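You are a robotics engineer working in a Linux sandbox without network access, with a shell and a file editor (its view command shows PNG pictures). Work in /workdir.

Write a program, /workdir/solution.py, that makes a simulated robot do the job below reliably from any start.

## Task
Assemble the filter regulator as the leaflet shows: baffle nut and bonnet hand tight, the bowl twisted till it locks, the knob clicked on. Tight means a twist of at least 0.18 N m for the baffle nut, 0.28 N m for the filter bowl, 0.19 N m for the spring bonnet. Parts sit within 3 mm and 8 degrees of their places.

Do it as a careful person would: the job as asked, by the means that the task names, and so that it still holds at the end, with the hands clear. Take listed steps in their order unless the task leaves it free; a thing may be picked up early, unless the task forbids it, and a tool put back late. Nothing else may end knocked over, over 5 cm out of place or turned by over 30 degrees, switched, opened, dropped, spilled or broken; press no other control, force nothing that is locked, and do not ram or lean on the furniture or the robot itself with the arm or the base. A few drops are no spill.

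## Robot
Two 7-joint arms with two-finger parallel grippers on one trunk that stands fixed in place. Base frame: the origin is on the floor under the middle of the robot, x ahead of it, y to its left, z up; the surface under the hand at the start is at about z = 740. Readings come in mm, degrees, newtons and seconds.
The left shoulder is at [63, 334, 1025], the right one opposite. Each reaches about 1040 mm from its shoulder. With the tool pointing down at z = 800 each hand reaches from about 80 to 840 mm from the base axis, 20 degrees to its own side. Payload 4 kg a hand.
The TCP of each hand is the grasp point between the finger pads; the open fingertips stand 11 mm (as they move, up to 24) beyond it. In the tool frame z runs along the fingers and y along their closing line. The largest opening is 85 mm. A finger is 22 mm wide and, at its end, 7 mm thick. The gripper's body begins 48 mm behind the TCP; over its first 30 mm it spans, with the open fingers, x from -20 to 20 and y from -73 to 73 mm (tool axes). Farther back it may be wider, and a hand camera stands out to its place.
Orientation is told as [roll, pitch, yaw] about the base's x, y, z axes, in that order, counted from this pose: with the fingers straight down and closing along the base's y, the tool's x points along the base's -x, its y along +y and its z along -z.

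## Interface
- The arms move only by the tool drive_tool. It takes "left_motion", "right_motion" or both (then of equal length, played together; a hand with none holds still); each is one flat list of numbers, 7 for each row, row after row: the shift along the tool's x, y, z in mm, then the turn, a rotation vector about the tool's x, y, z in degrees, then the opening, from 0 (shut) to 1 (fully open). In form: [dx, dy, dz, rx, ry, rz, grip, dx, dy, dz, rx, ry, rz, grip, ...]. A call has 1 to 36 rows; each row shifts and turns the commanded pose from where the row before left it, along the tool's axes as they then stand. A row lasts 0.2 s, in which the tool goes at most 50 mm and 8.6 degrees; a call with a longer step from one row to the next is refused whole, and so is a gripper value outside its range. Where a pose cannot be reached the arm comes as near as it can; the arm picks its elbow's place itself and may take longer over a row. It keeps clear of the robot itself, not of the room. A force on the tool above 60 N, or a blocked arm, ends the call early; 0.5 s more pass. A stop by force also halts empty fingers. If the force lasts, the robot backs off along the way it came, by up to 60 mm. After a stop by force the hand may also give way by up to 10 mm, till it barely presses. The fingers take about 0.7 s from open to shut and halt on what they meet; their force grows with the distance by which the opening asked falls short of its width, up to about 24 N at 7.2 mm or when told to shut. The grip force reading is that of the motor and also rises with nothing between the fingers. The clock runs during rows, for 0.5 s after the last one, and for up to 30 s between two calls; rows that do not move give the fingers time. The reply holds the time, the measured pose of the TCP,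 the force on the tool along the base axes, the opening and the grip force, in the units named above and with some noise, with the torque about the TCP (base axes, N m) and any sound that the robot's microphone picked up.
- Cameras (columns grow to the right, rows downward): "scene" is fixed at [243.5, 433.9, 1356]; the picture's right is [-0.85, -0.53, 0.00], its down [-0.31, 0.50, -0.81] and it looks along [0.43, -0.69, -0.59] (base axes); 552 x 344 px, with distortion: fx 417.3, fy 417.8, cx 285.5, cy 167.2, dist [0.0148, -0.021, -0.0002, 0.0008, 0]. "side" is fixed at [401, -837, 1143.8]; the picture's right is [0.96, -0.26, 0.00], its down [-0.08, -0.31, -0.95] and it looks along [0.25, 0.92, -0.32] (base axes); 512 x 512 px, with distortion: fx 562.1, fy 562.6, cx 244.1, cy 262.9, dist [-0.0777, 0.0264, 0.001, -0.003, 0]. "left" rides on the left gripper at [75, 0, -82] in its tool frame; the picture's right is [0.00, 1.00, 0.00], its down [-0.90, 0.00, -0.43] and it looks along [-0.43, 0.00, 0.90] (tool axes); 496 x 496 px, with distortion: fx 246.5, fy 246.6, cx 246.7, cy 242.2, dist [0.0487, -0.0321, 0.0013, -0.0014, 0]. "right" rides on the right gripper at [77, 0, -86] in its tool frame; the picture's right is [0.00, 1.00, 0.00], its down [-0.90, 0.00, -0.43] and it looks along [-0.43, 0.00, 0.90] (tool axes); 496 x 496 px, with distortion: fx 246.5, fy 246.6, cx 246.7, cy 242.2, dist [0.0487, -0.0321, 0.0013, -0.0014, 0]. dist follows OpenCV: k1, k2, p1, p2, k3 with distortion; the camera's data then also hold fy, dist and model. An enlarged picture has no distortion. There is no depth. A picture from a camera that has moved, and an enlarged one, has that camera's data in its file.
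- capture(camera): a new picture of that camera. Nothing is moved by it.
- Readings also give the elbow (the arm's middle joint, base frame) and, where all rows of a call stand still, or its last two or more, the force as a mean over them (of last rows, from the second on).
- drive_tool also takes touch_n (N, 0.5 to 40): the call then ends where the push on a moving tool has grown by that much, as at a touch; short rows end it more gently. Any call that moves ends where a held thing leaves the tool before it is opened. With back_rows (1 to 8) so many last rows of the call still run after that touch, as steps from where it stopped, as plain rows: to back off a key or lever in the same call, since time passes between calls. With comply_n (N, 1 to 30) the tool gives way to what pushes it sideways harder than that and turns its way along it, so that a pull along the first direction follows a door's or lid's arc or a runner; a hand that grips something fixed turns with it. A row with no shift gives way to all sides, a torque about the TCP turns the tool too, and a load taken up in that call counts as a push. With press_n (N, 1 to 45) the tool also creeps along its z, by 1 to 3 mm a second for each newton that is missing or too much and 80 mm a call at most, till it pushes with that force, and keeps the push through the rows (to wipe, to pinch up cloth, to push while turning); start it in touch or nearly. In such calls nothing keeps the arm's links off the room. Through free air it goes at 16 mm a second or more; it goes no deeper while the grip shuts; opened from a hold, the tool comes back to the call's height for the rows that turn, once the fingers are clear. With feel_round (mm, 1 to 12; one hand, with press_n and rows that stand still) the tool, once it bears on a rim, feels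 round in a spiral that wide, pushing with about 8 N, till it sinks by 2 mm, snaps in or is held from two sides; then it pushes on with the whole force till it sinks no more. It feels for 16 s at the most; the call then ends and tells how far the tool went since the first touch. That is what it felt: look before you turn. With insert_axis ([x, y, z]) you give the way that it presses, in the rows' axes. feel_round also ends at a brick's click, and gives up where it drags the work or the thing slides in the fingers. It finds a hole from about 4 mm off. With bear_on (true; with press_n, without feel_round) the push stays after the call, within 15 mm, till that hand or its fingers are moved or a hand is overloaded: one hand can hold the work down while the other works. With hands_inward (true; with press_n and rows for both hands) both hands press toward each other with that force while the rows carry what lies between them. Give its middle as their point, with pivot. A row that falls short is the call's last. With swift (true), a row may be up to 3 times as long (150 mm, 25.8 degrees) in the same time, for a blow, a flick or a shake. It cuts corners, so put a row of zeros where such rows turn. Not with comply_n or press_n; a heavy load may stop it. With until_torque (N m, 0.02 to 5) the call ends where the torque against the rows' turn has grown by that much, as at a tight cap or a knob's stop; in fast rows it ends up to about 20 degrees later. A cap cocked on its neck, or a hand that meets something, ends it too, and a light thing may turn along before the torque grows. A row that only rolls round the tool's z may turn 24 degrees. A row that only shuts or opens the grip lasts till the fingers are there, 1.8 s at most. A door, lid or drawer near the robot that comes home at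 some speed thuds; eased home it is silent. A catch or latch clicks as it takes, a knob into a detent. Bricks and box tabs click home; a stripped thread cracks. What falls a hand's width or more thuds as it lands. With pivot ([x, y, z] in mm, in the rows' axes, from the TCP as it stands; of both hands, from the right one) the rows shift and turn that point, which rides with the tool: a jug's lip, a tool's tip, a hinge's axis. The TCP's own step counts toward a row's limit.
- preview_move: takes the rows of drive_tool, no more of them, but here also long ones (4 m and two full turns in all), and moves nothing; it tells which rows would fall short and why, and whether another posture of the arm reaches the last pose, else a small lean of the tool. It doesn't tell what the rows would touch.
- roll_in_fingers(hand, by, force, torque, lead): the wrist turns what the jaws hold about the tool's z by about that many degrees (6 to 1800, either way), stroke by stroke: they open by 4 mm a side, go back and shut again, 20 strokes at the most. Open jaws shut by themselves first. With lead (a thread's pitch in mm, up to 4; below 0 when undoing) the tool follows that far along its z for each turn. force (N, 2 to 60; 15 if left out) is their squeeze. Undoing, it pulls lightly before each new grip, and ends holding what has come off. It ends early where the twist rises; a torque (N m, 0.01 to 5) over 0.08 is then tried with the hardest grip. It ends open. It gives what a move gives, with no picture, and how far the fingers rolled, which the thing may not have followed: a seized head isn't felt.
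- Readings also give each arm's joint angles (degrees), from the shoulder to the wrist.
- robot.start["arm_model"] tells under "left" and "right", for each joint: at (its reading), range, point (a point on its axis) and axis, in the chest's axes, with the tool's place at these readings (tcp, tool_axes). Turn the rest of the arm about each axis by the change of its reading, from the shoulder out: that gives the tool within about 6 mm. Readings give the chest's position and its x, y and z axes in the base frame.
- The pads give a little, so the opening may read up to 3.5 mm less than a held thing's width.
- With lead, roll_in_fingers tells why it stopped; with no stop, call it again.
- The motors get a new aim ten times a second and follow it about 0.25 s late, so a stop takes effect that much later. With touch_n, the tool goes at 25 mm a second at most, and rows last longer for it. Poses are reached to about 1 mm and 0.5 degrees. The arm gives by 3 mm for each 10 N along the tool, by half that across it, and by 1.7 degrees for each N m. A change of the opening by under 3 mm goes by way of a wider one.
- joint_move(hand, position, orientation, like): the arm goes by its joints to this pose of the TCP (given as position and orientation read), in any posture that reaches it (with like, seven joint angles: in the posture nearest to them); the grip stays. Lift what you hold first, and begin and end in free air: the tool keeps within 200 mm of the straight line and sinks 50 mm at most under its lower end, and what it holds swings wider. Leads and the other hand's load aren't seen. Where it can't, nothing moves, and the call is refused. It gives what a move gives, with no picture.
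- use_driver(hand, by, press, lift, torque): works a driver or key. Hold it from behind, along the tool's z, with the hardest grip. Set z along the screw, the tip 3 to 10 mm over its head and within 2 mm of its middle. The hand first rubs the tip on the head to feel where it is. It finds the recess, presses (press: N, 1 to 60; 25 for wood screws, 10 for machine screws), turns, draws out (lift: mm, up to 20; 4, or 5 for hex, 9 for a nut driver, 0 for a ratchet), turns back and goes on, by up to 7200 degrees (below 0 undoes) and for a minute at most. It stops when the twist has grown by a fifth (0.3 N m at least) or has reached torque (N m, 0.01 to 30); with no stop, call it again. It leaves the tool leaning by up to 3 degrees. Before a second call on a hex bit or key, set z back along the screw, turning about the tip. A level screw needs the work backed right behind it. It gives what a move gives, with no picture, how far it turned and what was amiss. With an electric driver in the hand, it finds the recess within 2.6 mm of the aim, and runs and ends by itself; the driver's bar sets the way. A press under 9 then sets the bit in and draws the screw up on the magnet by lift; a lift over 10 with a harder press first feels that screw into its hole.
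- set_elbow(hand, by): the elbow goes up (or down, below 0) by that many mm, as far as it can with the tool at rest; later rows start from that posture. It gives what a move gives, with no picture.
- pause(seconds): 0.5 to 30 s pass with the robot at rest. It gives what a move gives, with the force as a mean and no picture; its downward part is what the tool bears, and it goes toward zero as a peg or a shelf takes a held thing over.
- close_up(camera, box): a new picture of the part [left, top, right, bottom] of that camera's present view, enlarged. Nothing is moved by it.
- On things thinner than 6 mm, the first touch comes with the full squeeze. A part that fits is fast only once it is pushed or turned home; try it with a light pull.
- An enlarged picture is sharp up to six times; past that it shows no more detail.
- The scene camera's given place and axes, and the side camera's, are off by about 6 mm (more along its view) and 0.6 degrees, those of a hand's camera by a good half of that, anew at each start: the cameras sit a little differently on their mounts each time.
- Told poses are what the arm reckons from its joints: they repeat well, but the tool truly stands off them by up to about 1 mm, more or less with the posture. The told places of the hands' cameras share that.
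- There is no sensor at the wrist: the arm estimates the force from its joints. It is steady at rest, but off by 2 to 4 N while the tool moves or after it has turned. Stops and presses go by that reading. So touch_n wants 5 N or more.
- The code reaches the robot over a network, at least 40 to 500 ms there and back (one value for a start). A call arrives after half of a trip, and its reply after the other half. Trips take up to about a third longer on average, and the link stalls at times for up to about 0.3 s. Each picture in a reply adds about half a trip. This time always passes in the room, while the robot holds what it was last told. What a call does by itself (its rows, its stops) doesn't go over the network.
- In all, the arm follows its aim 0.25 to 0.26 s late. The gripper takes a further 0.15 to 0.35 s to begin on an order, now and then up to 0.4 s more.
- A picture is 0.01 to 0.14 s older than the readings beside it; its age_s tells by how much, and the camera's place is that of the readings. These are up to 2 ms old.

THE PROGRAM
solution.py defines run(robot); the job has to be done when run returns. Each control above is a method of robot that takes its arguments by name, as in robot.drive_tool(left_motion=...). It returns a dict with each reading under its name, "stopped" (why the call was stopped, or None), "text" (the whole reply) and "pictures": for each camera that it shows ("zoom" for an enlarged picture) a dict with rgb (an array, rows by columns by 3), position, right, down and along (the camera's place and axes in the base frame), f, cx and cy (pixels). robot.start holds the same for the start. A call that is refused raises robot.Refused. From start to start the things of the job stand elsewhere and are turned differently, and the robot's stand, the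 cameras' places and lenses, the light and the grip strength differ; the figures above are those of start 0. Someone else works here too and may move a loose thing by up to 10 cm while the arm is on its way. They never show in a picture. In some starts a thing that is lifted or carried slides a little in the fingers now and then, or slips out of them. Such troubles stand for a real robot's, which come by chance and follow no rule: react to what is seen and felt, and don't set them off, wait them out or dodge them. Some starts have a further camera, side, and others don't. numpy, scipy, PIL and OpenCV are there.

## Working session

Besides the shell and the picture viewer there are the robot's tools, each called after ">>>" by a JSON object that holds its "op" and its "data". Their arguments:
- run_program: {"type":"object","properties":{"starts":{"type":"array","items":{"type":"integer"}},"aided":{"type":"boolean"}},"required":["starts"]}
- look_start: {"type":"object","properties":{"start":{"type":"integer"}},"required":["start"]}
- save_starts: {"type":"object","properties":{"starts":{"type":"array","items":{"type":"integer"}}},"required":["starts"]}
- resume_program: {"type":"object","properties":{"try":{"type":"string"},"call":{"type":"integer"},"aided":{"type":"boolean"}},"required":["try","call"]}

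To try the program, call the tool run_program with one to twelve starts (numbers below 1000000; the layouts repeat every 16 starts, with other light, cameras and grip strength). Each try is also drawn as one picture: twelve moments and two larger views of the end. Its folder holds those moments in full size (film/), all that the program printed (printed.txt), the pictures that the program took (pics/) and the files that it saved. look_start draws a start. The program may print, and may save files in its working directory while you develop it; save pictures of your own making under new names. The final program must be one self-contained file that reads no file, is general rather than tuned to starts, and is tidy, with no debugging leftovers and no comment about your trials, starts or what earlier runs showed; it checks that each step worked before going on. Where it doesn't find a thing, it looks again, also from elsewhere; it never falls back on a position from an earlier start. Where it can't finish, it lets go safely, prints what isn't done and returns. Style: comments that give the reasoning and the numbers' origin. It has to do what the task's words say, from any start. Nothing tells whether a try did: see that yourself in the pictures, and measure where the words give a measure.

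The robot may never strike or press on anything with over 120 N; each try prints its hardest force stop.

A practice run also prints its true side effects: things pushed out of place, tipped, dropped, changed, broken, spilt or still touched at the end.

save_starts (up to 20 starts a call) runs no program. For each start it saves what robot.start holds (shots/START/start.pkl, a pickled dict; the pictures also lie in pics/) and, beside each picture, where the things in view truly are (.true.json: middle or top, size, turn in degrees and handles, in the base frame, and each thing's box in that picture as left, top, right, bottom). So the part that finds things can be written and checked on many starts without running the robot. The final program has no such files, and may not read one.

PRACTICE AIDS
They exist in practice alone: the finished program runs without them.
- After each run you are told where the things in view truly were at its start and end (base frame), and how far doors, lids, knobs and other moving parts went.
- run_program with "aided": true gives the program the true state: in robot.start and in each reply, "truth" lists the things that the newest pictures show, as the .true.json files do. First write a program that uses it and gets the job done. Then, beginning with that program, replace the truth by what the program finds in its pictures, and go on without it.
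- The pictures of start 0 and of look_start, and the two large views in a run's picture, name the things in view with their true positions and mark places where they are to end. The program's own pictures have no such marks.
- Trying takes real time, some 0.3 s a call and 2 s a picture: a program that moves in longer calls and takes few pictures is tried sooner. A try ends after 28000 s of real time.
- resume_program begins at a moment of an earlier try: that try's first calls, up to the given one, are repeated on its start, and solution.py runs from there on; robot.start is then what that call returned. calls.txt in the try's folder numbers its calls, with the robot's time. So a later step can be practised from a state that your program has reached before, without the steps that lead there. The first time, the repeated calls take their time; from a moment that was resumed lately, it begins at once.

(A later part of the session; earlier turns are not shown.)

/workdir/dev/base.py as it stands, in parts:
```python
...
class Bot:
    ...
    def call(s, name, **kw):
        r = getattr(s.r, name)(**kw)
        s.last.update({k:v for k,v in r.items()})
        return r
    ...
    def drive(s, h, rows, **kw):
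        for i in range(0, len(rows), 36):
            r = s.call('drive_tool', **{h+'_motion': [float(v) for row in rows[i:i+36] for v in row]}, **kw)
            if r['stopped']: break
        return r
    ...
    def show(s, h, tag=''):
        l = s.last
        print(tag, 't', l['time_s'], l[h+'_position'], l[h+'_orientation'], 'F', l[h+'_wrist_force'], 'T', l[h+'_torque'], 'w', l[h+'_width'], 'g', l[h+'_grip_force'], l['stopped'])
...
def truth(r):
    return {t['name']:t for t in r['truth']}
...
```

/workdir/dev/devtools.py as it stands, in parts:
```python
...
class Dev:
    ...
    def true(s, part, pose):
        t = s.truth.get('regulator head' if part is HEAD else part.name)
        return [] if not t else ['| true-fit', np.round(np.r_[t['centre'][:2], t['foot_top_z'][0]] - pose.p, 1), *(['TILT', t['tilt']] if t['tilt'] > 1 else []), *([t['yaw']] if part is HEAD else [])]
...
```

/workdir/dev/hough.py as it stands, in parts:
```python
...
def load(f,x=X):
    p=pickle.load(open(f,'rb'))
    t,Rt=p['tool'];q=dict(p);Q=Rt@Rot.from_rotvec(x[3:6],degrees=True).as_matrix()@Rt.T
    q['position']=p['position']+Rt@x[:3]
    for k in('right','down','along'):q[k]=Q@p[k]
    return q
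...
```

```bash
cd /workdir; python3 - <<'E'
import json,glob
f=sorted(glob.glob('shots/0/pics/*.true.json'))
print(f)
d=json.load(open(f[0]))
print(json.dumps(d)[:1500])
E
cat runs/015_start0/printed.txt | head -40; cat dev/base.py | head -80
```

```text
['shots/0/pics/000_left.true.json', 'shots/0/pics/000_right.true.json', 'shots/0/pics/000_scene.true.json', 'shots/0/pics/000_side.true.json']
{"time_s": 0.0, "things": [{"name": "regulator head", "centre": [708.0, -194.0, 783.0], "size": [172.0, 56.0, 87.0], "yaw": 72.0, "tilt": 0, "foot_top_z": [740.0, 827.0], "box": [89, 318, 176, 367]}, {"name": "swirl ring", "centre": [558.0, -44.0, 746.0], "size": [38.0, 36.0, 13.0], "yaw": -140.0, "tilt": 0, "foot_top_z": [740.0, 753.0], "box": [190, 269, 211, 288]}, {"name": "filter element", "centre": [725.0, 16.0, 756.0], "size": [26.0, 26.0, 32.0], "yaw": -125.0, "tilt": 0, "foot_top_z": [740.0, 772.0], "box": [228, 337, 240, 358]}, {"name": "valve poppet", "centre": [644.0, -79.0, 749.0], "size": [12.0, 12.0, 18.0], "yaw": 94.0, "tilt": 0, "foot_top_z": [740.0, 758.0], "box": [184, 310, 190, 319]}, {"name": "diaphragm", "centre": [602.0, -181.0, 748.0], "size": [37.0, 37.0, 17.0], "yaw": -178.0, "tilt": 0, "foot_top_z": [740.0, 757.0], "box": [124, 289, 141, 302]}, {"name": "range spring", "centre": [502.0, -199.0, 756.0], "size": [19.0, 19.0, 32.0], "yaw": -37.0, "tilt": 0, "foot_top_z": [740.0, 772.0], "box": [99, 248, 118, 265]}, {"name": "baffle nut", "centre": [603.0, 73.0, 745.0], "size": [35.0, 33.0, 10.0], "yaw": -170.0, "tilt": 0, "foot_top_z": [740.0, 750.0], "box": [253, 289, 271, 306]}, {"name": "filter bowl", "centre": [518.0, 106.0, 781.0], "size": [49.0, 49.0, 82.0], "yaw": -92.0, "tilt": 0, "foot_top_z": [740.0, 822.0], "box": [268, 249, 298, 290]}, {"name":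 "spring bonnet", "centre": [713.0, -334.0, 765.0], "size": [51.0, 51.0, 51.0], "yaw": -100.0, "til
The baffle nut is tight: 0.30 N m measured, 0.18 asked.
The filter bowl is tight: 0.42 N m measured, 0.28 asked.
The spring bonnet is tight: 0.27 N m measured, 0.19 asked.
Looking again: the right hand fell short of its aim.
Looking again: the setting knob is not where it was.
Looking again: the setting knob is not where it was.
Looking again: the setting knob is not where it was.
Looking again: the setting knob is not where it was.
Looking again: the setting knob is not where it was.
Looking again: the setting knob is not where it was.
Looking again: the setting knob is not where it was.
Looking again: the setting knob is not where it was.
Looking again: the setting knob is not where it was.
Looking again: the setting knob is not where it was.
Looking again: the setting knob is not where it was.
Looking again: the setting knob is not where it was.
Looking again: the setting knob is not where it was.
Looking again: the setting knob is not where it was.
Not done: setting knob.
import numpy as np, time, pickle
from PIL import Image
from scipy.spatial.transform import Rotation as Rot
R0 = np.diag([-1., 1., -1.])
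def rot(yaw=0., pitch=0., roll=0.):
    return Rot.from_euler('xyz', [roll, pitch, yaw], degrees=True).as_matrix() @ R0
class Bot:
    def __init__(s, robot):
        s.r = robot; s.last = dict(robot.start); s.grip = {'left':1.,'right':1.}; s.shots={}
    def call(s, name, **kw):
        r = getattr(s.r, name)(**kw)
        s.last.update({k:v for k,v in r.items()})
        return r
    def pose(s, h):
        o = s.last[h+'_orientation']
        return np.array(s.last[h+'_position'], float), rot(o[2], o[1], o[0])
    def rows(s, p, R, p1, R1, g, step=40., turn=8.):
        rv = Rot.from_matrix(R.T @ R1).as_rotvec(degrees=True)

        n = max(1, int(np.ceil(max(np.linalg.norm(p1-p)/step, np.linalg.norm(rv)/turn))))
        out = []; dR = Rot.from_rotvec(rv/n, degrees=True).as_matrix(); Rk = R
        for k in range(n):
            out.append(list(Rk.T @ (p1-p)/n) + list(rv/n) + [g]); Rk = Rk @ dR
        return out
    def drive(s, h, rows, **kw):
        for i in range(0, len(rows), 36):
            r = s.call('drive_tool', **{h+'_motion': [float(v) for row in rows[i:i+36] for v in row]}, **kw)
            if r['stopped']: break
        return r
    def go(s, h, p1, R1=None, width=None, step=40., hold=0, **kw):
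        p, R = s.pose(h)
        if R1 is None: R1 = R
        if width is not None: s.grip[h] = width/85.
        rows = s.rows(p, R, np.array(p1, float), R1, s.grip[h], step)
        rows += [[0]*6+[s.grip[h]]]*hold
        return s.drive(h, rows, **kw)
    def show(s, h, tag=''):
        l = s.last
        print(tag, 't', l['time_s'], l[h+'_position'], l[h+'_orientation'], 'F', l[h+'_wrist_force'], 'T', l[h+'_torque'], 'w', l[h+'_width'], 'g', l[h+'_grip_force'], l['stopped'])
    def keep(s, name, pic, h):
        Image.fromarray(pic['rgb']).save(name+'.png')
        d = {k:v for k,v in pic.items()}
        d['tool'] = s.pose(h); d['width']=s.last[h+'_width']
        pickle.dump(d, open(name+'.pkl','wb'))
def truth(r):
    return {t['name']:t for t in r['truth']}
def project(pic, P):
    P = np.atleast_2d(P) - pic['position']
    z = P @ pic['along']; x = P @ pic['right']/z; y = P @ pic['down']/z
    if 'dist' in pic:
        k1,k2,p1,p2,k3 = pic['dist']; r2 = x*x+y*y; g = 1+r2*(k1+r2*(k2+r2*k3))
        x, y = x*g+2*p1*x*y+p2*(r2+2*x*x), y*g+p1*(r2+2*y*y)+2*p2*x*y
    return np.stack([pic['cx']+pic['f']*x, pic['cy']+pic.get('fy',pic['f'])*y], -1)
def camera_now(b, h):
    p0 = b.r.start['pictures'][h]; o = b.r.start[h+'_orientation']; R_0 = rot(o[2],o[1],o[0]); t0=np.array(b.r.start[h+'_position'])
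    p, R = b.pose(h); Q = R @ R_0.T
    c = {k:v for k,v in p0.items() if k!='rgb'}
    c['position'] = p + Q @ (p0['position']-t0)
    for k in ('right','down','along'): c[k] = Q @ p0[k]
    return c
def zoom(b, h, P, radius, name=None):
    c = camera_now(b, h); u, v = project(c, np.array(P,float))[0]
    half = max(41, c['f']*radius/((np.array(P)-c['position']) @ c['along']))
    box = [int(max(0,u-half)), int(max(0,v-half)), int(min(496,u+half)), int(min(496,v+half))]
    pic = b.call('close_up', camera=h, box=box)['pictures']['zoom']
    if name: b.keep(name, pic, h)
    return pic
```

```bash
cd /workdir; grep -v '# fit\|# error' runs/015_start3/calls.log | grep -n 'roll_in\|# twist' | cut -c1-260; echo; grep -v '# fit\|# error' runs/015_start3/calls.log | awk '/roll_in_fingers.*lead: 2/{p=1} p{print; n++} n>32{exit}' | cut -c1-200
```

```text
116:184 296.6 roll_in_fingers hand: left by: 720 lead: 1.0 torque: 0.252 force: 20 [658.7 32.0 840.5] yaw 99.9 F [-0.6 1.0 0.6] T -0.03 w 50.8 fingers rolled: 720.0 strokes: 6
117:185 357.8 roll_in_fingers hand: left by: 720 lead: 1.0 torque: 0.252 force: 20 [658.6 32.6 838.0] yaw 100.3 F [-1.2 0.3 0.4] T -0.04 w 50.4 fingers rolled: 720.0 strokes: 6
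118:186 412.8 roll_in_fingers hand: left by: 720 lead: 1.0 torque: 0.252 force: 20 [658.6 31.9 836.8] yaw 179.2 F [-1.3 -0.3 -0.1] T -0.02 w 49.9 stopped: the twist at the wrist rose to the torque asked for fingers rolled: 519.0 strokes: 6
124:   # twist 0.3
183:   # twist 0.69
316:447 839.1 roll_in_fingers hand: right by: 720 lead: 2.0 torque: 0.26599999999999996 force: 20 [658.2 -47.3 825.1] yaw 157.6 F [-5.2 0.1 -3.8] T 0.26 w 43.6 fingers rolled: 720.0 strokes: 5
317:448 853.5 roll_in_fingers hand: right by: 720 lead: 2.0 torque: 0.26599999999999996 force: 20 [657.1 -46.9 825.9] yaw 166.7 F [-3.3 -1.2 -2.1] T 0.3 w 42.9 stopped: the twist at the wrist rose to the torque asked for fingers rolled: 42.0 strokes: 2
326:   # twist 0.47

447 839.1 roll_in_fingers hand: right by: 720 lead: 2.0 torque: 0.26599999999999996 force: 20 [658.2 -47.3 825.1] yaw 157.6 F [-5.2 0.1 -3.8] T 0.26 w 43.6 fingers rolled: 720.0 strokes: 5
448 853.5 roll_in_fingers hand: right by: 720 lead: 2.0 torque: 0.26599999999999996 force: 20 [657.1 -46.9 825.9] yaw 166.7 F [-3.3 -1.2 -2.1] T 0.3 w 42.9 stopped: the twist at the wrist rose to the 
449 859.4  right: 27 [657.1 -46.8 825.5] yaw -0.1 F [-0.5 0.7 1.7] T 0.09 w 42.9 
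450 860.8  right: 4 [657.4 -47.1 826.1] yaw -10.1 F [-1.0 -0.4 0.7] T 0.1 w 42.9 
451 862.4  right: 2 [657.4 -47.0 826.5] yaw -10.1 F [-1.4 0.0 1.2] T -0.01 w 29.3 
452 863.5  right: 3 [657.0 -46.9 826.4] yaw -13.4 F [-2.0 0.2 0.3] T 0.21 w 29.3 
453 864.7  right: 3 [657.0 -46.6 826.6] yaw -17.7 F [-2.5 0.2 0.0] T 0.36 w 29.3 
454 865.8  right: 3 [656.8 -46.6 826.6] yaw -21.5 F [-1.9 -0.9 0.1] T 0.3 w 29.3 
455 867.0  right: 3 [657.2 -46.9 826.6] yaw -25.5 F [-1.3 -0.4 1.2] T 0.57 w 28.8 
456 868.4  right: 2 [657.2 -46.9 826.6] yaw -26.0 F [-1.1 -0.2 0.8] T 0.05 w 36.7 
   # twist 0.47
457 870.1  right: 6 [657.3 -46.8 873.8] yaw -26.0 F [-2.4 0.5 0.5] T 0.07 w 36.7 
459 872.0  right: 3 [657.8 -46.6 899.9] yaw -26.0 F [-0.3 0.3 0.2] T 0.07 w 36.7 
460 873.4  left: 2 [656.9 56.2 766.5] yaw 90.6 F [-1.1 -0.3 0.0] T 0.06 w 76.8 
461 874.9  left: 5 [656.2 98.4 809.4] yaw 90.6 F [-0.4 -0.1 0.1] T -0.03 w 76.8 
462 877.1  left: 8 [656.0 98.2 900.6] yaw 90.6 F [-0.2 0.2 -0.8] T -0.03 w 76.8 
463 880.0  right: 8 [629.9 -170.4 1029.9] yaw 0.1 F [-0.5 1.2 1.8] T -0.04 w 85.1 
464 884.4  left: 17 [629.6 170.6 1030.8] yaw 0.4 F [1.8 3.6 3.4] T 0.08 w 85.1 
   # site [657.09, -6.96, 740.0] -89.28 []
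   # set on setting knob right gap 8.0
469 888.4  left: 11 [438.9 419.0 1020.0] yaw 0.5 F [2.6 4.3 2.4] T 0.0 w 85.1 
470 891.3  right: 9 [654.3 -227.3 800.0] yaw 0.0 F [-0.8 0.2 1.6] T 0.1 w 44.4 
472 892.5  right: 2 [654.4 -227.5 800.4] yaw 0.0 F [-0.9 -0.2 1.5] T 0.07 w 44.4 
473 894.7  right: 8 touch_n: 8 [654.5 -227.6 768.7] yaw 0.0 F [0.4 2.0 1.2] T -0.01 w 44.4 
474 896.7  right: 2 [654.5 -227.6 768.9] yaw 0.0 F [0.4 2.0 1.4] T -0.05 w 32.3 
475 897.9  right: 3 [654.2 -227.6 780.9] yaw 0.0 F [0.4 1.3 0.5] T -0.06 w 32.3 
476 902.1  right: 18 [657.6 -47.0 865.4] yaw 0.0 F [1.9 0.7 -1.7] T -0.01 w 32.3 
478 903.7  right: 2 [657.6 -47.0 861.1] yaw 0.0 F [1.5 0.8 -1.8] T 0.08 w 32.3 
479 904.7  right: 2 [658.7 -46.8 859.0] yaw 0.0 F [1.7 0.4 -2.4] T -0.13 w 32.3 
480 905.6  right: 2 [658.6 -46.9 856.8] yaw 0.0 F [2.1 0.7 -1.9] T 0.01 w 32.3 
481 907.0  right: 4 touch_n: 6 [658.7 -46.9 849.0] yaw 0.0 F [-0.6 0.7 1.0] T -0.03 w 32.3 
482 909.2  right: 7 touch_n: 6 [658.0 -47.2 845.1] yaw -0.1 F [-0.2 0.0 -0.3] T -0.08 w 32.3 stopped: TOUCH row 7 heard: snap
483 911.8  right: 10 press_n: 14 [658.1 -47.1 845.1] yaw -0.1 F [-5.3 -2.9 13.2] T -0.13 w 32.3 
```

```bash
cd /workdir; cp solution.py dev/sol015.py; cat > dev/e1.py <<'E'
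def run(robot):
    b = Bot(robot); h='right'
    def T(n=1, sec=.5):
        return [b.call('pause', seconds=sec)[h+'_torque'][2] for _ in range(n)]
    def tr():
        t = truth(b.call('close_up', camera=h, box=[150,150,350,350])).get('spring bonnet')
        return t and (t['yaw'], t['foot_top_z'][0])
    def roll(a, w, step=4, hold=2, **kw):
        n = int(np.ceil(abs(a)/step)) if a else 0
        return b.drive(h, [[0,0,0,0,0,a/max(n,1),w/85]]*n + [[0]*6+[w/85]]*hold, **kw)
    print('start', tr())
    print('p0.5', T(10)); print('p3', T(6, 3))
    print('rows', [roll(0, 44, hold=10)[h+'_torque'][2] for _ in range(6)])
    print(b.last['text'][:900])
    roll(-207, 44, 20); roll(10, 44)
    print('open', np.mean(T(8)).round(2), tr())
    roll(0, 0)
    print('shut', np.mean(T(8)).round(2), b.last[h+'_grip_force'], b.last[h+'_width'])
    for k in range(6):
        r = roll(5, 0); t = T(8)
        print(k, r[h+'_orientation'][2], r[h+'_torque'][2], np.mean(t[:4]).round(2), np.mean(t[4:]).round(2), tr(), b.last[h+'_wrist_force'])
    roll(0, 38)
    print('open', np.mean(T(8)).round(2), tr())
    b.show(h)
    for k in range(2):
        r = b.call('roll_in_fingers', hand=h, by=90, torque=0.35, force=60)
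        print(r['stopped'], r.get('fingers rolled'), r.get('strokes'), r[h+'_orientation'], tr())
E
cat dev/base.py dev/e1.py > solution.py
```

```text
(no output)
```

>>> {"op": "resume_program", "data": {"try": "015_start0", "call": 433, "aided": true}}

```text
start 0: the program ran to its end; ended at 1235 s after 117 calls; force stops 0; side effects: fr head is still touched; picture: runs/016_start0/film.png
truly, at the start (base frame, mm): regulator head middle [708.0, -194.0, 783.0], turned 72.0 degrees; swirl ring middle [558.0, -44.0, 746.0], turned -140.0 degrees; filter element middle [725.0, 16.0, 756.0], turned -125.0 degrees; valve poppet middle [644.0, -79.0, 749.0], turned 94.0 degrees; diaphragm middle [602.0, -181.0, 748.0], turned -178.0 degrees; range spring middle [502.0, -199.0, 756.0], turned -37.0 degrees; baffle nut middle [603.0, 73.0, 745.0], turned -170.0 degrees; filter bowl middle [518.0, 106.0, 781.0], turned -92.0 degrees; spring bonnet middle [713.0, -334.0, 765.0], turned -100.0 degrees; setting knob middle [589.0, -251.0, 751.0], turned 164.0 degrees; switching valve middle [545.0, -598.0, 773.0], turned -90.0 degrees; switching valve middle [633.0, -598.0, 773.0], turned -90.0 degrees; coil spring middle [538.0, 250.0, 747.0], turned 120.0 degrees; switching valve middle [545.0, -662.0, 773.0], turned -90.0 degrees; switching valve middle [633.0, -662.0, 773.0], turned -90.0 degrees; cylinder cap middle [614.0, 216.0, 744.0], turned -55.0 degrees
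truly, at the end (base frame, mm): regulator head middle [657.0, 29.0, 783.0], turned -100.0 degrees; swirl ring middle [664.0, 68.0, 782.0], turned -144.0 degrees; filter element middle [664.0, 68.0, 801.0], turned -125.0 degrees; valve poppet middle [649.0, -11.0, 767.0], turned -161.0 degrees; diaphragm middle [650.0, -10.0, 784.0], turned -148.0 degrees; range spring middle [650.0, -10.0, 796.0], turned -4.0 degrees; baffle nut middle [664.0, 68.0, 822.0], turned -178.0 degrees; filter bowl middle [664.0, 68.0, 817.0], turned 178.0 degrees; spring bonnet middle [650.0, -11.0, 802.0], turned 80.0 degrees; setting knob middle [589.0, -251.0, 751.0], turned 164.0 degrees; cylinder cap middle [692.0, 216.0, 744.0], turned 15.0 degrees; cylinder cap middle [614.0, 216.0, 744.0], turned -55.0 degrees; cylinder cap middle [688.0, 288.0, 744.0], turned -20.0 degrees; coil spring middle [538.0, 250.0, 747.0], turned 120.0 degrees; cylinder cap middle [610.0, 288.0, 744.0], turned -90.0 degrees; coil spring middle [542.0, 300.0, 747.0], turned 50.0 degrees
start (90.0, 776.0)
p0.5 [-0.81, -0.81, -0.82, -0.83, -0.83, -0.83, -0.85, -0.84, -0.84, -0.85]
p3 [-0.82, -0.79, -0.73, -0.76, -0.74, -0.74]
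rows [-0.74, -0.71, -0.68, -0.68, -0.67, -0.73]
time_s: 1083.8
left_position: [668.3, 90.6, 766.8]
left_orientation: [0.2, 45.0, 80.3]
left_wrist_force: [1.5, -0.6, -1.1]
left_mean force: [0.09, 1.48, 1.11]
left_torque: [-0.12, -0.08, -0.15]
left_width: 55.9
left_grip_force: 23.9
left_joint angles: [-16.1, 79.6, -52.2, 55.8, 7.6, 60.2, 94.2]
left_elbow: [454.8, 452.1, 1105.1]
right_position: [651.6, -11.0, 823.3]
right_orientation: [0.3, -0.3, 162.8]
right_wrist_force: [5.8, -4.1, 3.2]
right_mean force: [5.62, -3.83, 2.9]
right_torque: [1.08, 0.8, -0.73]
right_width: 43.9
right_grip_force: 0.1
right_joint angles: [26.5, 62.5, -5.5, 43.8, 5.0, 74.3, -47.6]
right_elbow: [396.2, -169.1, 1218.9]
right joints allow a turn about the tool's z of: [140.0, -240.0]
chest position: [-0.1, -0.0, 1024.7]
chest axes: [[1.0, 0.0, 0.0], [0.0, 1.0, 0.0], [0.0, 0.0, 1.0]]
open 0.04 (90.0, 776.0)
shut 0.06 24.1 29.3
0 -4.8 0.19 0.15 0.11 (90.0, 776.0) [-0.4, 1.6, -0.2]
1 -9.7 0.0 -0.04 -0.03 (90.0, 776.0) [-0.6, 0.0, -0.2]
2 -14.7 0.02 0.01 -0.02 (89.0, 776.0) [2.1, 2.3, -1.3]
3 -19.6 0.15 0.09 0.07 (85.0, 776.0) [1.6, 0.4, -0.9]
4 -24.4 0.05 0.13 0.05 (80.0, 776.0) [2.7, 0.4, 0.7]
5 -29.8 -0.08 0.03 0.02 (80.0, 776.0) [0.9, -0.1, -0.1]
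open -0.18 (80.0, 776.0)
 t 1211.9 [651.2, -11.0, 823.3] [-0.3, 0.3, -30.4] F [1.9, 0.8, 0.2] T [-0.05, 0.26, -0.24] w 37.9 g 0.0 None
None 90.0 2 [-0.3, -0.4, -120.4] (80.0, 776.0)
None 90.0 2 [0.4, -0.1, 149.9] (80.0, 776.0)
```

```bash
cd /workdir; cat > dev/e1.py <<'E'
def run(robot):
    b = Bot(robot); h='right'
    def tr():
        t = truth(b.call('close_up', camera=h, box=[150,150,350,350])).get('spring bonnet')
        return t and t['yaw']
    def roll(a, w, step=4, hold=2, dz=0, **kw):
        n = int(np.ceil(max(abs(a)/step, abs(dz)/5)))
        return b.drive(h, [[0,0,dz/max(n,1),0,0,a/max(n,1),w/85]]*n + [[0]*6+[w/85]]*hold, **kw)
    def T(): return b.last[h+'_torque'][2]
    roll(0, 62); roll(93, 62, 20); roll(0, 62, dz=24, touch_n=8); b.show(h)
    roll(0, 0); b.show(h); print(tr())
    for k in range(4):
        roll(-10, 0); print('undo', b.last[h+'_orientation'][2], T(), tr())
    roll(0, 58); roll(-10, 58); roll(10, 58)
    base=[]
    for k in range(14):
        roll(4, 58); base.append(T())
    print('base', base)
    roll(-66, 58, 10); roll(10, 58)
    base2=[]
    for k in range(14):
        roll(4, 58); base2.append(T())
    print('base', base2)
    roll(-66, 58, 10); roll(10, 58); roll(0,0)
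    for k in range(14):
        roll(4, 0); t=T(); print(k, b.last[h+'_orientation'][2], round(t-(base[k]+base2[k])/2,2), b.last[h+'_width'], b.last.get('heard'), tr())
    roll(0,58); print('open', T(), tr())
    for j in range(3):
        roll(-30, 58, 10); roll(10, 58); roll(0,0)
        roll(20, 0); t=T(); hd=b.last.get('heard'); roll(0,58); print('stroke', round(t-T(),2), hd, tr())
E
cat dev/base.py dev/e1.py > solution.py
```

```text
(no output)
```

>>> {"op": "resume_program", "data": {"try": "015_start0", "call": 433, "aided": true}}

```text
start 0: the program ran to its end; ended at 1173 s after 97 calls; force stops 0; side effects: fr head is still touched; picture: runs/017_start0/film.png
truly, at the start (base frame, mm): regulator head middle [708.0, -194.0, 783.0], turned 72.0 degrees; swirl ring middle [558.0, -44.0, 746.0], turned -140.0 degrees; filter element middle [725.0, 16.0, 756.0], turned -125.0 degrees; valve poppet middle [644.0, -79.0, 749.0], turned 94.0 degrees; diaphragm middle [602.0, -181.0, 748.0], turned -178.0 degrees; range spring middle [502.0, -199.0, 756.0], turned -37.0 degrees; baffle nut middle [603.0, 73.0, 745.0], turned -170.0 degrees; filter bowl middle [518.0, 106.0, 781.0], turned -92.0 degrees; spring bonnet middle [713.0, -334.0, 765.0], turned -100.0 degrees; setting knob middle [589.0, -251.0, 751.0], turned 164.0 degrees; switching valve middle [545.0, -598.0, 773.0], turned -90.0 degrees; switching valve middle [633.0, -598.0, 773.0], turned -90.0 degrees; coil spring middle [538.0, 250.0, 747.0], turned 120.0 degrees; switching valve middle [545.0, -662.0, 773.0], turned -90.0 degrees; switching valve middle [633.0, -662.0, 773.0], turned -90.0 degrees; cylinder cap middle [614.0, 216.0, 744.0], turned -55.0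 degrees
truly, at the end (base frame, mm): regulator head middle [658.0, 29.0, 783.0], turned -100.0 degrees; swirl ring middle [664.0, 68.0, 782.0], turned -144.0 degrees; filter element middle [665.0, 68.0, 801.0], turned -125.0 degrees; baffle nut middle [665.0, 68.0, 822.0], turned -178.0 degrees; filter bowl middle [665.0, 68.0, 817.0], turned 178.0 degrees; spring bonnet middle [651.0, -11.0, 802.0], turned 80.0 degrees; setting knob middle [589.0, -251.0, 751.0], turned 164.0 degrees; cylinder cap middle [692.0, 216.0, 744.0], turned 15.0 degrees; cylinder cap middle [614.0, 216.0, 744.0], turned -55.0 degrees; cylinder cap middle [688.0, 288.0, 744.0], turned -20.0 degrees; coil spring middle [538.0, 250.0, 747.0], turned 120.0 degrees; cylinder cap middle [610.0, 288.0, 744.0], turned -90.0 degrees; coil spring middle [542.0, 300.0, 747.0], turned 50.0 degrees; regulator leaflet middle [898.0, -122.0, 873.0], turned -90.0 degrees; coil spring middle [538.0, 350.0, 747.0], turned -20.0 degrees; assembly pallet middle [685.0, 430.0, 760.0], turned 0.0 degrees
 t 1034.5 [651.4, -10.8, 799.6] [0.2, 0.2, 69.8] F [1.3, 1.6, -0.7] T [-0.28, 0.19, 0.12] w 61.9 g 0.1 None
 t 1036.7 [651.2, -10.7, 799.9] [0.3, 0.2, 69.8] F [1.0, 0.9, 1.5] T [-0.2, 0.22, 0.05] w 50.4 g 23.7 None
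90.0
undo 79.3 -0.14 99.0
undo 89.5 -0.09 110.0
undo 99.8 -0.13 120.0
undo 109.7 -0.16 130.0
base [-0.05, -0.01, -0.14, -0.14, -0.07, 0.05, 0.04, 0.0, 0.1, 0.03, 0.11, 0.15, 0.2, 0.22]
base [-0.09, -0.17, -0.16, -0.04, 0.01, -0.08, -0.02, 0.15, -0.01, 0.02, 0.11, 0.25, 0.12, 0.09]
0 105.8 0.03 50.4 None 126.0
1 102.0 0.06 50.4 None 122.0
2 97.8 0.09 50.4 None 118.0
3 93.8 0.04 50.4 None 114.0
4 89.7 0.05 50.4 None 110.0
5 86.0 -0.04 50.4 None 106.0
6 82.1 0.08 50.4 None 102.0
7 78.1 0.07 50.4 None 98.0
8 74.2 0.13 50.4 None 94.0
9 70.5 0.15 50.4 None 90.0
10 66.3 0.09 50.4 None 86.0
11 62.4 0.18 50.4 None 82.0
12 58.5 0.25 50.4 None 80.0
13 54.5 0.24 50.4 None 80.0
open 0.0 81.0
stroke 0.22 None 80.0
stroke 0.22 None 80.0
stroke 0.33 None 80.0
```

```bash
cd /workdir; for r in 009 010 011 012 013; do echo == $r; grep -i -n 'bonnet' runs/${r}_start2/printed.txt | head -30 | cut -c1-220; done; ls runs/015_start3/pics | tail -5; python3 - <<'E'
import pickle
for s in range(16):
    d=pickle.load(open(f'/workdir/shots/{s}/start.pkl','rb'))
    if s==0: print([k for k in d])
E
```

```text
== 009
== 010
== 011
== 012
== 013
721_right.png
722_zoom.json
722_zoom.png
723_zoom.json
723_zoom.png
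['stopped', 'text', 'time_s', 'left_position', 'left_orientation', 'left_wrist_force', 'left_torque', 'left_width', 'left_grip_force', 'left_joint angles', 'left_elbow', 'right_position', 'right_orientation', 'right_wrist_force', 'right_torque', 'right_width', 'right_grip_force', 'right_joint angles', 'right_elbow', 'chest position', 'chest axes', 'pictures', 'arm_model']
```

```bash
cd /workdir; for r in 010 011 012 013; do echo == $r; wc -l runs/${r}_start2/printed.txt; done; tail -45 runs/012_start2/printed.txt | cut -c1-200; echo; tail -40 runs/013_start2/printed.txt | cut -c1-200
```

```text
== 010
0 runs/010_start2/printed.txt
== 011
0 runs/011_start2/printed.txt
== 012
0 runs/012_start2/printed.txt
== 013
0 runs/013_start2/printed.txt
```

```bash
cd /workdir; ls runs/012_start2 runs/013_start2 | head -40; cat dev/c5.py | head -80; tail -30 runs/013_start2/calls.txt
```

```text
runs/012_start2:
calls.log
calls.txt
d001.pkl
d001_valve_poppet.jpg
d002.pkl
d002_valve_poppet_over.jpg
d003.pkl
d003_valve_poppet_done.jpg
d004.pkl
d004_diaphragm.jpg
d005.pkl
d005_diaphragm_over.jpg
d006.pkl
d006_diaphragm_done.jpg
d007.pkl
d007_range_spring.jpg
d008.pkl
d008_range_spring_over.jpg
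d009.pkl
d009_range_spring_done.jpg
d010.pkl
d010_spring_bonnet.jpg
d011.pkl
d011_spring_bonnet_over.jpg
film
film.png
pics
printed.txt
solution.py

runs/013_start2:
calls.log
calls.txt
d001.pkl
d001_setting_knob.jpg
d002.pkl
d002_setting_knob.jpg
film
film.png
exec(open('dev/off.py').read())
import glob
class Dome:
    def __init__(s,r,foot,top): s.r,s.foot,s.k=r,foot,np.array([1,1,(top-foot)/r])
    def inside(s,P):
        q=(P-[0,0,s.foot])/s.k; return (q[...,2]>0)&(np.linalg.norm(q,axis=-1)<s.r-.3)
    def edges(s,eye,gap):
        e=(eye-[0,0,s.foot])/s.k; d=np.linalg.norm(e); u=unit(np.cross(e,[.01,.02,1])); v=np.cross(e/d,u)
        a=np.arange(0,2*np.pi,gap/s.r)[:,None]
        P=e*(s.r/d)**2+s.r*np.sqrt(1-(s.r/d)**2)*(u*np.cos(a)+v*np.sin(a)); k=P[:,2]>0
        return (P*s.k+[0,0,s.foot])[k],unit((v*np.cos(a)-u*np.sin(a))*s.k)[k]
def bowl(r=23,foot=56,top=74,b0=8.5,b1=18,br=24,pr=4.5,pt=82):
    return Body((Turned([(0,0),(r,0),(r,b0),(br,b0),(br,b1),(r,b1+.8),(r,foot),(0,foot)],rims=[(r,0),(br,b0),(br,b1),(r,b1+.8)],flanks=[((br,b0),(br,b1)),((r,b1+2),(r,foot))]),(0,0,0)),(Dome(r,foot,top),(0,0,0)),(Turned([(0,top-.3),(pr,top-.3),(pr,pt),(0,pt)]),(0,0,0)))
V=[]
for d in sorted(glob.glob('runs/014_*'))[:8]:
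    T=pickle.load(open(d+'/truth.pkl','rb'))
    for f in sorted(glob.glob(d+'/d*.pkl')):
        v=loadd(f)
        if v.extra['name_']=='filter bowl': V.append((v,Pose([*T['filter bowl']['centre'][:2],740])))
for k in (1,2):
    v=loadd(f'runs/011_start2/d00{k}.pkl'); V.append((v,v.poses[0]))
def fit(B,v,P):
    sh=grid(.5,4,4,0); P=P.moved(sh[search(v,B,P,[],sh).argmax()])
    y,q=refine(lambda y:[(v,v.eye,B,Pose(P.p+y[:3],turn([y[3],y[4],0])),[])],[0]*5,[3,3,1,.3,.3],spans=(.8,.5,.4)); P=Pose(P.p+y[:3],turn([y[3],y[4],0]))
    return P,q,search(v,B,P,[],np.zeros((1,3)))[0]
par=dict(r=23,foot=56,top=74,b0=8.5,b1=18,br=24,pr=4.5,pt=82)
def total(p):
    B=bowl(**p); return np.mean([sum(fit(B,v,P)[1:]) for v,P in V])
best=total(par)
for it in range(2):
  for k,st in dict(foot=2,top=1,r=.2,b0=.5,b1=.5,br=.2,pr=.15,pt=.7).items():
    for sg in (1,-1):
        while True:
            p=dict(par); p[k]+=sg*st; t=total(p)
            if t>best: best,par=t,p
            else: break
  print(par,best)
B=bowl(**par); R=[fit(B,v,P) for v,P in V]; print([round(r[1],2) for r in R])
save([overlay([(v,v.eye,B,r[0],[])],.8)[0] for (v,_),r in zip(V,R)],5)
257 541.0 s drive_tool
258 541.1 s capture
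259 541.4 s close_up
260 541.5 s close_up
261 545.1 s drive_tool
262 545.2 s close_up
263 546.8 s drive_tool
264 548.4 s drive_tool
265 550.2 s drive_tool
266 552.4 s drive_tool
267 552.5 s close_up
268 553.8 s drive_tool
269 555.1 s drive_tool
270 555.2 s close_up
271 556.9 s drive_tool
272 557.0 s close_up
273 558.6 s drive_tool
274 558.8 s close_up
275 560.4 s drive_tool
276 560.5 s close_up
277 562.2 s drive_tool
278 562.3 s close_up
279 564.0 s drive_tool
280 564.0 s close_up
281 565.7 s drive_tool
282 565.8 s close_up
283 567.6 s drive_tool
284 567.7 s close_up
285 569.4 s drive_tool
286 569.5 s close_up
```

```bash
cd /workdir; grep -n 'roll_in' runs/012_start2/calls.log | cut -c1-200; tail -42 runs/012_start2/calls.log | cut -c1-170; head -30 runs/013_start2/calls.log | cut -c1-170
```

```text
   # ('range spring', [585.0, -56.0, 796.0], 104.0, 0, [780.0, 812.0]) ('regulator head', [582.0, -16.0, 783.0], -83.0, 0, [740.0, 827.0])
56 406.2  right: 2 [582.0 -56.2 818.0] yaw 0.4 F [0.4 -0.6 -0.1] T -0.01 w 27.0 g 0 
57 407.8  right: 5 [582.3 -56.4 878.3] yaw 0.5 F [0.2 0.1 -0.4] T 0.11 w 27.0 g 0 
   # {'name': 'range spring', 'centre': [585.0, -56.0, 796.0], 'size': [19.0, 19.0, 32.0], 'yaw': 104.0, 'tilt': 0, 'foot_top_z': [780.0, 812.0]} [582.0, -16.0, 783.0] -8
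60 411.0  right: 11 [479.9 -329.9 950.3] yaw 0.1 F [0.5 1.2 0.2] T 0.09 w 85.1 g 0 
61 415.6  left: 20 [569.5 89.2 809.1] yaw 96.9 F [-1.1 -2.2 -1.6] T 0.16 w 80.2 g 0 
62 418.8  left: 7 touch_n: 10 [573.8 46.6 767.1] yaw 96.8 F [0.2 1.2 0.6] T 0.04 w 80.2 g 0 
63 420.9  left: 2 [573.9 47.1 767.0] yaw 96.9 F [-0.8 1.5 1.2] T 0.11 w 55.9 g 31 
65 423.9  right: 11 [629.8 -195.7 826.0] yaw 0.1 F [0.6 0.5 0.3] T 0.06 w 49.0 g 0 
   # spring bonnet [627.98, -195.0, 740.02] 0.65
67 425.6  right: 4 [628.4 -195.5 786.6] yaw 0.1 F [1.1 0.6 -0.9] T 0.06 w 49.0 g 0 
68 427.2  right: 2 [628.5 -195.6 787.0] yaw 0.1 F [0.7 0.4 -0.3] T 0.09 w 28.9 g 32 
69 428.2  right: 2 [627.9 -195.4 796.8] yaw 0.1 F [-0.6 0.4 -2.1] T 0.03 w 28.9 g 31 
70 431.2  right: 12 [584.2 -56.3 867.2] yaw 0.1 F [1.6 -0.3 -0.9] T 0.1 w 28.9 g 32 
   # held [0.52, 0.0, 46.98] [-0.19, 0.17, 47.6] [0.32, -0.33, 57.3] 0.59
   # head [579.61, -15.67, 739.83] -82.91 0.65
72 432.6  right: 2 [583.6 -55.3 864.3] yaw 0.1 F [1.4 -0.3 -0.3] T 0.2 w 28.9 g 31 
73 433.6  right: 2 [584.9 -54.9 861.8] yaw 0.1 F [0.4 0.0 -0.5] T 0.17 w 28.9 g 32 
   # off [-0.71, -0.64, -3.38]
74 436.6  right: 12 touch_n: 6 [584.9 -55.5 828.4] yaw 0.1 F [0.1 0.1 0.0] T -0.19 w 28.9 g 31 stopped: "stopped in row 11 (right hand): the force on the tool changed by 
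   # part bottom at [0.71, 0.04, 40.98]
   # ('spring bonnet', [586.0, -56.0, 807.0], -52.0, 0, [781.0, 832.0]) ('regulator head', [582.0, -16.0, 783.0], -83.0, 0, [740.0, 827.0])
77 438.7  right: 6 press_n: 6 [584.9 -55.4 828.4] yaw 0.1 F [-0.9 -1.1 5.6] T -0.12 w 28.9 g 31 
   # ('spring bonnet', [586.0, -56.0, 807.0], -52.0, 0, [781.0, 832.0]) ('regulator head', [582.0, -16.0, 783.0], -83.0, 0, [740.0, 827.0])
79 440.9  right: 7 press_n: 6 until_torque: 0.5 [585.1 -54.8 828.0] yaw -29.9 F [-2.1 -2.0 4.9] T -0.1 w 28.9 g 32 
   # ('spring bonnet', [586.0, -56.0, 807.0], -82.0, 0, [781.0, 832.0]) ('regulator head', [582.0, -16.0, 783.0], -83.0, 0, [740.0, 827.0])
81 443.0  right: 7 press_n: 6 until_torque: 0.5 [585.3 -54.6 827.9] yaw -59.6 F [-1.0 0.1 4.8] T -0.09 w 28.9 g 32 
   # ('spring bonnet', [586.0, -56.0, 806.0], -112.0, 0, [781.0, 832.0]) ('regulator head', [582.0, -16.0, 783.0], -83.0, 0, [740.0, 827.0])
83 445.2  right: 7 press_n: 6 until_torque: 0.5 [585.6 -54.6 827.7] yaw -89.9 F [-1.0 -1.8 5.7] T 0.01 w 28.9 g 31 
   # ('spring bonnet', [586.0, -56.0, 806.0], -142.0, 0, [781.0, 832.0]) ('regulator head', [582.0, -16.0, 783.0], -83.0, 0, [740.0, 827.0])
85 447.4  right: 7 press_n: 6 until_torque: 0.5 [585.8 -54.7 827.6] yaw -119.9 F [-0.7 -1.4 5.3] T -0.08 w 28.9 g 31 
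   # ('spring bonnet', [586.0, -56.0, 806.0], -172.0, 0, [781.0, 832.0]) ('regulator head', [582.0, -16.0, 783.0], -83.0, 0, [740.0, 827.0])
87 449.5  right: 7 press_n: 6 until_torque: 0.5 [586.0 -55.0 827.4] yaw -150.1 F [-1.1 -0.3 6.4] T -0.11 w 28.9 g 32 
   # ('spring bonnet', [586.0, -56.0, 806.0], 158.0, 0, [780.0, 831.0]) ('regulator head', [582.0, -16.0, 783.0], -83.0, 0, [740.0, 827.0])
89 451.7  right: 7 press_n: 6 until_torque: 0.5 [586.0 -55.6 827.3] yaw 179.9 F [0.0 -1.1 4.9] T 0.03 w 28.9 g 31 
   # ('spring bonnet', [586.0, -56.0, 806.0], 128.0, 0, [780.0, 831.0]) ('regulator head', [581.0, -16.0, 783.0], -83.0, 0, [740.0, 827.0])
91 453.9  right: 7 press_n: 6 until_torque: 0.5 [585.8 -55.7 827.1] yaw 150.0 F [-0.3 -2.2 6.0] T -0.12 w 28.9 g 32 
   # ('spring bonnet', [586.0, -56.0, 806.0], 98.0, 0, [780.0, 831.0]) ('regulator head', [581.0, -16.0, 783.0], -83.0, 0, [740.0, 827.0])
93 456.0  right: 7 press_n: 6 until_torque: 0.5 [585.6 -55.8 826.9] yaw 120.2 F [-1.1 -3.9 6.1] T -0.19 w 28.9 g 31 
   # ('spring bonnet', [586.0, -56.0, 805.0], 68.0, 0, [780.0, 831.0]) ('regulator head', [581.0, -16.0, 783.0], -83.0, 0, [740.0, 827.0])
95 458.2  right: 7 press_n: 6 until_torque: 0.5 [585.5 -55.8 826.8] yaw 90.2 F [-0.6 -2.7 6.1] T -0.05 w 28.9 g 31 
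   # ('spring bonnet', [586.0, -55.0, 805.0], 38.0, 0, [780.0, 831.0]) ('regulator head', [581.0, -16.0, 783.0], -83.0, 0, [740.0, 827.0])
1 461.7  right: 2 [585.6 -55.6 826.7] yaw 90.2 F [-1.0 -1.2 1.9] T 0.03 w 44.8 g 0 
2 465.2  right: 10 [584.7 -55.1 824.8] yaw -69.6 F [-0.6 0.2 -0.3] T -0.09 w 44.8 g 0 
3 511.5 roll_in_fingers hand: right by: 720 lead: 2.0 torque: 0.3 force: 20 [585.1 -55.0 822.3] yaw 81.0 F [0.0 -0.9 1.1] T -0.17 w 42.9 g 0 stopped: the twist at the wri
   # n force: [-0.01, -1.06, 1.2]
right_torque: [0.33, -0.02, -0.17]
right_width: 42.9
right_grip_force: 0.0
right_joint angles: [34.5, 50.6, 13.8, 71.0, -12.2, 60.0, -118.4]
right_elbow: [331.9, -149.9, 1291.1]
chest position: [0.2, -0.1, 1024.8]
chest axes: [[1.0, 0.0, 0.0], [0.0, 1.0, 0.0], [0.0, 0.0, 1.0]]
fingers rolled: 592.0
strokes: 5
stopped: the twist at the wrist rose to the torque asked for
   # ('spring bonnet', [586.0, -56.0, 802.0], 132.0, 0, [776.0, 827.0]) ('regulator head', [582.0, -16.0, 783.0], -83.0, 0, [740.0, 827.0])
5 512.8 pause seconds: 0.5 [585.0 -55.0 822.2] yaw 81.0 F [0.3 -0.8 0.6] T -0.19 w 42.9 g 0 
6 514.2  right: 2 [585.4 -55.1 822.4] yaw 80.9 F [1.3 -1.5 0.9] T -0.19 w 28.9 g 32 
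7 515.4 pause seconds: 0.5 [585.2 -55.1 822.4] yaw 80.9 F [1.1 -1.8 0.8] T -0.16 w 28.9 g 31 
8 517.0  right: 5 [585.0 -54.6 822.4] yaw 75.2 F [-1.1 -1.1 -0.1] T 0.04 w 28.9 g 31 
   # ('spring bonnet', [585.0, -56.0, 802.0], 130.0, 0, [776.0, 827.0]) ('regulator head', [581.0, -16.0, 783.0], -84.0, 0, [740.0, 827.0])
10 518.7  right: 5 [585.1 -54.6 822.3] yaw 69.5 F [-1.1 0.1 0.6] T 0.23 w 29.3 g 31 
   # ('spring bonnet', [585.0, -56.0, 802.0], 127.0, 0, [776.0, 827.0]) ('regulator head', [581.0, -16.0, 784.0], -84.0, 0, [740.0, 827.0])
12 520.5  right: 5 [585.1 -55.4 822.3] yaw 63.3 F [-0.3 -0.6 0.8] T 0.18 w 29.3 g 32 
   # ('spring bonnet', [585.0, -56.0, 802.0], 127.0, 0, [776.0, 827.0]) ('regulator head', [581.0, -16.0, 783.0], -84.0, 0, [740.0, 827.0])
14 522.3  right: 5 [584.6 -55.4 822.3] yaw 57.0 F [-0.5 -1.1 1.6] T 0.05 w 29.3 g 31 
   # ('spring bonnet', [585.0, -56.0, 802.0], 127.0, 0, [776.0, 827.0]) ('regulator head', [581.0, -16.0, 783.0], -84.0, 0, [740.0, 827.0])
16 524.0  right: 5 [585.2 -54.5 822.3] yaw 51.3 F [0.1 -0.8 1.1] T 0.2 w 29.3 g 32 
   # ('spring bonnet', [585.0, -56.0, 802.0], 127.0, 0, [776.0, 827.0]) ('regulator head', [581.0, -16.0, 783.0], -84.0, 0, [740.0, 827.0])
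18 525.8  right: 5 [584.9 -55.0 822.4] yaw 45.4 F [0.9 0.6 0.1] T 0.06 w 28.9 g 32 
   # ('spring bonnet', [585.0, -56.0, 802.0], 127.0, 0, [776.0, 827.0]) ('regulator head', [581.0, -16.0, 784.0], -84.0, 0, [740.0, 827.0])
```

```bash
cd /workdir; cat > dev/e1.py <<'E'
def run(robot):
    b = Bot(robot); h='right'
    def tr():
        t = truth(b.call('close_up', camera=h, box=[150,150,350,350])).get('spring bonnet')
        return t and t['yaw']
    def roll(a, w, step=4, hold=2, dz=0, **kw):
        n = int(np.ceil(max(abs(a)/step, abs(dz)/5)))
        return b.drive(h, [[0,0,dz/max(n,1),0,0,a/max(n,1),w/85]]*n + [[0]*6+[w/85]]*hold, **kw)
    def T(): return b.last[h+'_torque'][2]
    def Y(): return b.last[h+'_orientation'][2]
    roll(0, 62); roll(93, 62, 20); roll(0, 62, dz=24, touch_n=8); roll(0,0); roll(15,0); print(tr())
    D=[];L=[]
    for j in range(5):
        roll(-42, 0); y=tr(); roll(0,58); roll(-6,58); roll(6,58)
        base=[];by=[]
        for k in range(18):
            roll(3, 58, hold=1); base.append(T()); by.append(Y())
        roll(-60, 58, 10); roll(6, 58); roll(0,0)
        ld=[];ly=[]
        for k in range(18):
            roll(3, 0, hold=1); ld.append(T()); ly.append(Y())
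        roll(0,58); o=T()
        D.append(np.array(ld)-base); L.append(np.array(ly)-by)
        print(y, tr(), 'loaded-open', round(ld[-1]-o,2), D[-1].round(2).tolist())
        roll(-14,58); roll(0,0)
    print(np.mean(D,0).round(2).tolist()); print(np.mean(L,0).round(2).tolist())
E
cat dev/base.py dev/e1.py > solution.py
```

```text
(no output)
```

>>> {"op": "resume_program", "data": {"try": "015_start0", "call": 433, "aided": true}}

```text
start 0: the program ran to its end; ended at 1397 s after 246 calls; force stops 0; side effects: fr head is still touched; fr bonnet is still touched; picture: runs/018_start0/film.png
truly, at the start (base frame, mm): regulator head middle [708.0, -194.0, 783.0], turned 72.0 degrees; swirl ring middle [558.0, -44.0, 746.0], turned -140.0 degrees; filter element middle [725.0, 16.0, 756.0], turned -125.0 degrees; valve poppet middle [644.0, -79.0, 749.0], turned 94.0 degrees; diaphragm middle [602.0, -181.0, 748.0], turned -178.0 degrees; range spring middle [502.0, -199.0, 756.0], turned -37.0 degrees; baffle nut middle [603.0, 73.0, 745.0], turned -170.0 degrees; filter bowl middle [518.0, 106.0, 781.0], turned -92.0 degrees; spring bonnet middle [713.0, -334.0, 765.0], turned -100.0 degrees; setting knob middle [589.0, -251.0, 751.0], turned 164.0 degrees; switching valve middle [545.0, -598.0, 773.0], turned -90.0 degrees; switching valve middle [633.0, -598.0, 773.0], turned -90.0 degrees; coil spring middle [538.0, 250.0, 747.0], turned 120.0 degrees; switching valve middle [545.0, -662.0, 773.0], turned -90.0 degrees; switching valve middle [633.0, -662.0, 773.0], turned -90.0 degrees; cylinder cap middle [614.0, 216.0, 744.0], turned -55.0 degrees
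truly, at the end (base frame, mm): regulator head middle [658.0, 28.0, 783.0], turned -100.0 degrees; swirl ring middle [665.0, 68.0, 782.0], turned -144.0 degrees; filter element middle [665.0, 68.0, 801.0], turned -125.0 degrees; baffle nut middle [665.0, 68.0, 822.0], turned -177.0 degrees; filter bowl middle [665.0, 68.0, 817.0], turned 178.0 degrees; spring bonnet middle [651.0, -11.0, 802.0], turned 81.0 degrees; setting knob middle [589.0, -251.0, 751.0], turned 164.0 degrees; cylinder cap middle [692.0, 216.0, 744.0], turned 15.0 degrees; cylinder cap middle [614.0, 216.0, 744.0], turned -55.0 degrees; cylinder cap middle [688.0, 288.0, 744.0], turned -20.0 degrees; coil spring middle [538.0, 250.0, 747.0], turned 120.0 degrees; cylinder cap middle [610.0, 288.0, 744.0], turned -90.0 degrees; coil spring middle [542.0, 300.0, 747.0], turned 50.0 degrees; regulator leaflet middle [898.0, -122.0, 873.0], turned -90.0 degrees; coil spring middle [538.0, 350.0, 747.0], turned -20.0 degrees; assembly pallet middle [685.0, 430.0, 760.0], turned 0.0 degrees
80.0
122.0 81.0 loaded-open 0.49 [-0.05, -0.19, -0.1, 0.0, 0.12, 0.24, 0.26, 0.28, 0.23, 0.19, 0.45, 0.41, 0.32, 0.36, 0.29, 0.22, 0.36, 0.51]
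123.0 80.0 loaded-open 0.75 [-0.06, 0.0, 0.05, -0.04, -0.01, 0.26, 0.14, 0.23, 0.11, 0.35, 0.3, 0.26, 0.12, 0.4, 0.35, 0.24, 0.27, 0.69]
123.0 81.0 loaded-open 0.44 [0.0, -0.06, 0.06, -0.06, 0.09, -0.02, -0.05, 0.22, 0.34, 0.35, 0.22, 0.37, 0.35, 0.44, 0.44, 0.33, 0.28, 0.47]
115.0 80.0 loaded-open 0.25 [-0.01, -0.11, 0.04, 0.21, 0.27, 0.18, 0.18, 0.15, 0.23, 0.26, 0.47, 0.78, 0.52, 0.4, 0.35, 0.47, 0.38, 0.3]
117.0 80.0 loaded-open 0.26 [-0.07, 0.21, 0.01, -0.01, 0.14, 0.33, 0.12, 0.19, 0.0, 0.13, 0.43, 0.31, 0.67, 0.6, 0.37, 0.28, 0.32, 0.28]
[-0.04, -0.03, 0.01, 0.02, 0.12, 0.2, 0.13, 0.21, 0.18, 0.26, 0.37, 0.43, 0.4, 0.44, 0.36, 0.31, 0.32, 0.45]
[-0.1, -0.06, 0.08, 0.14, 0.24, 0.06, 0.38, 0.16, 0.42, 0.52, 0.48, 0.66, 0.64, 0.78, 0.78, 0.66, 0.68, 0.64]
```

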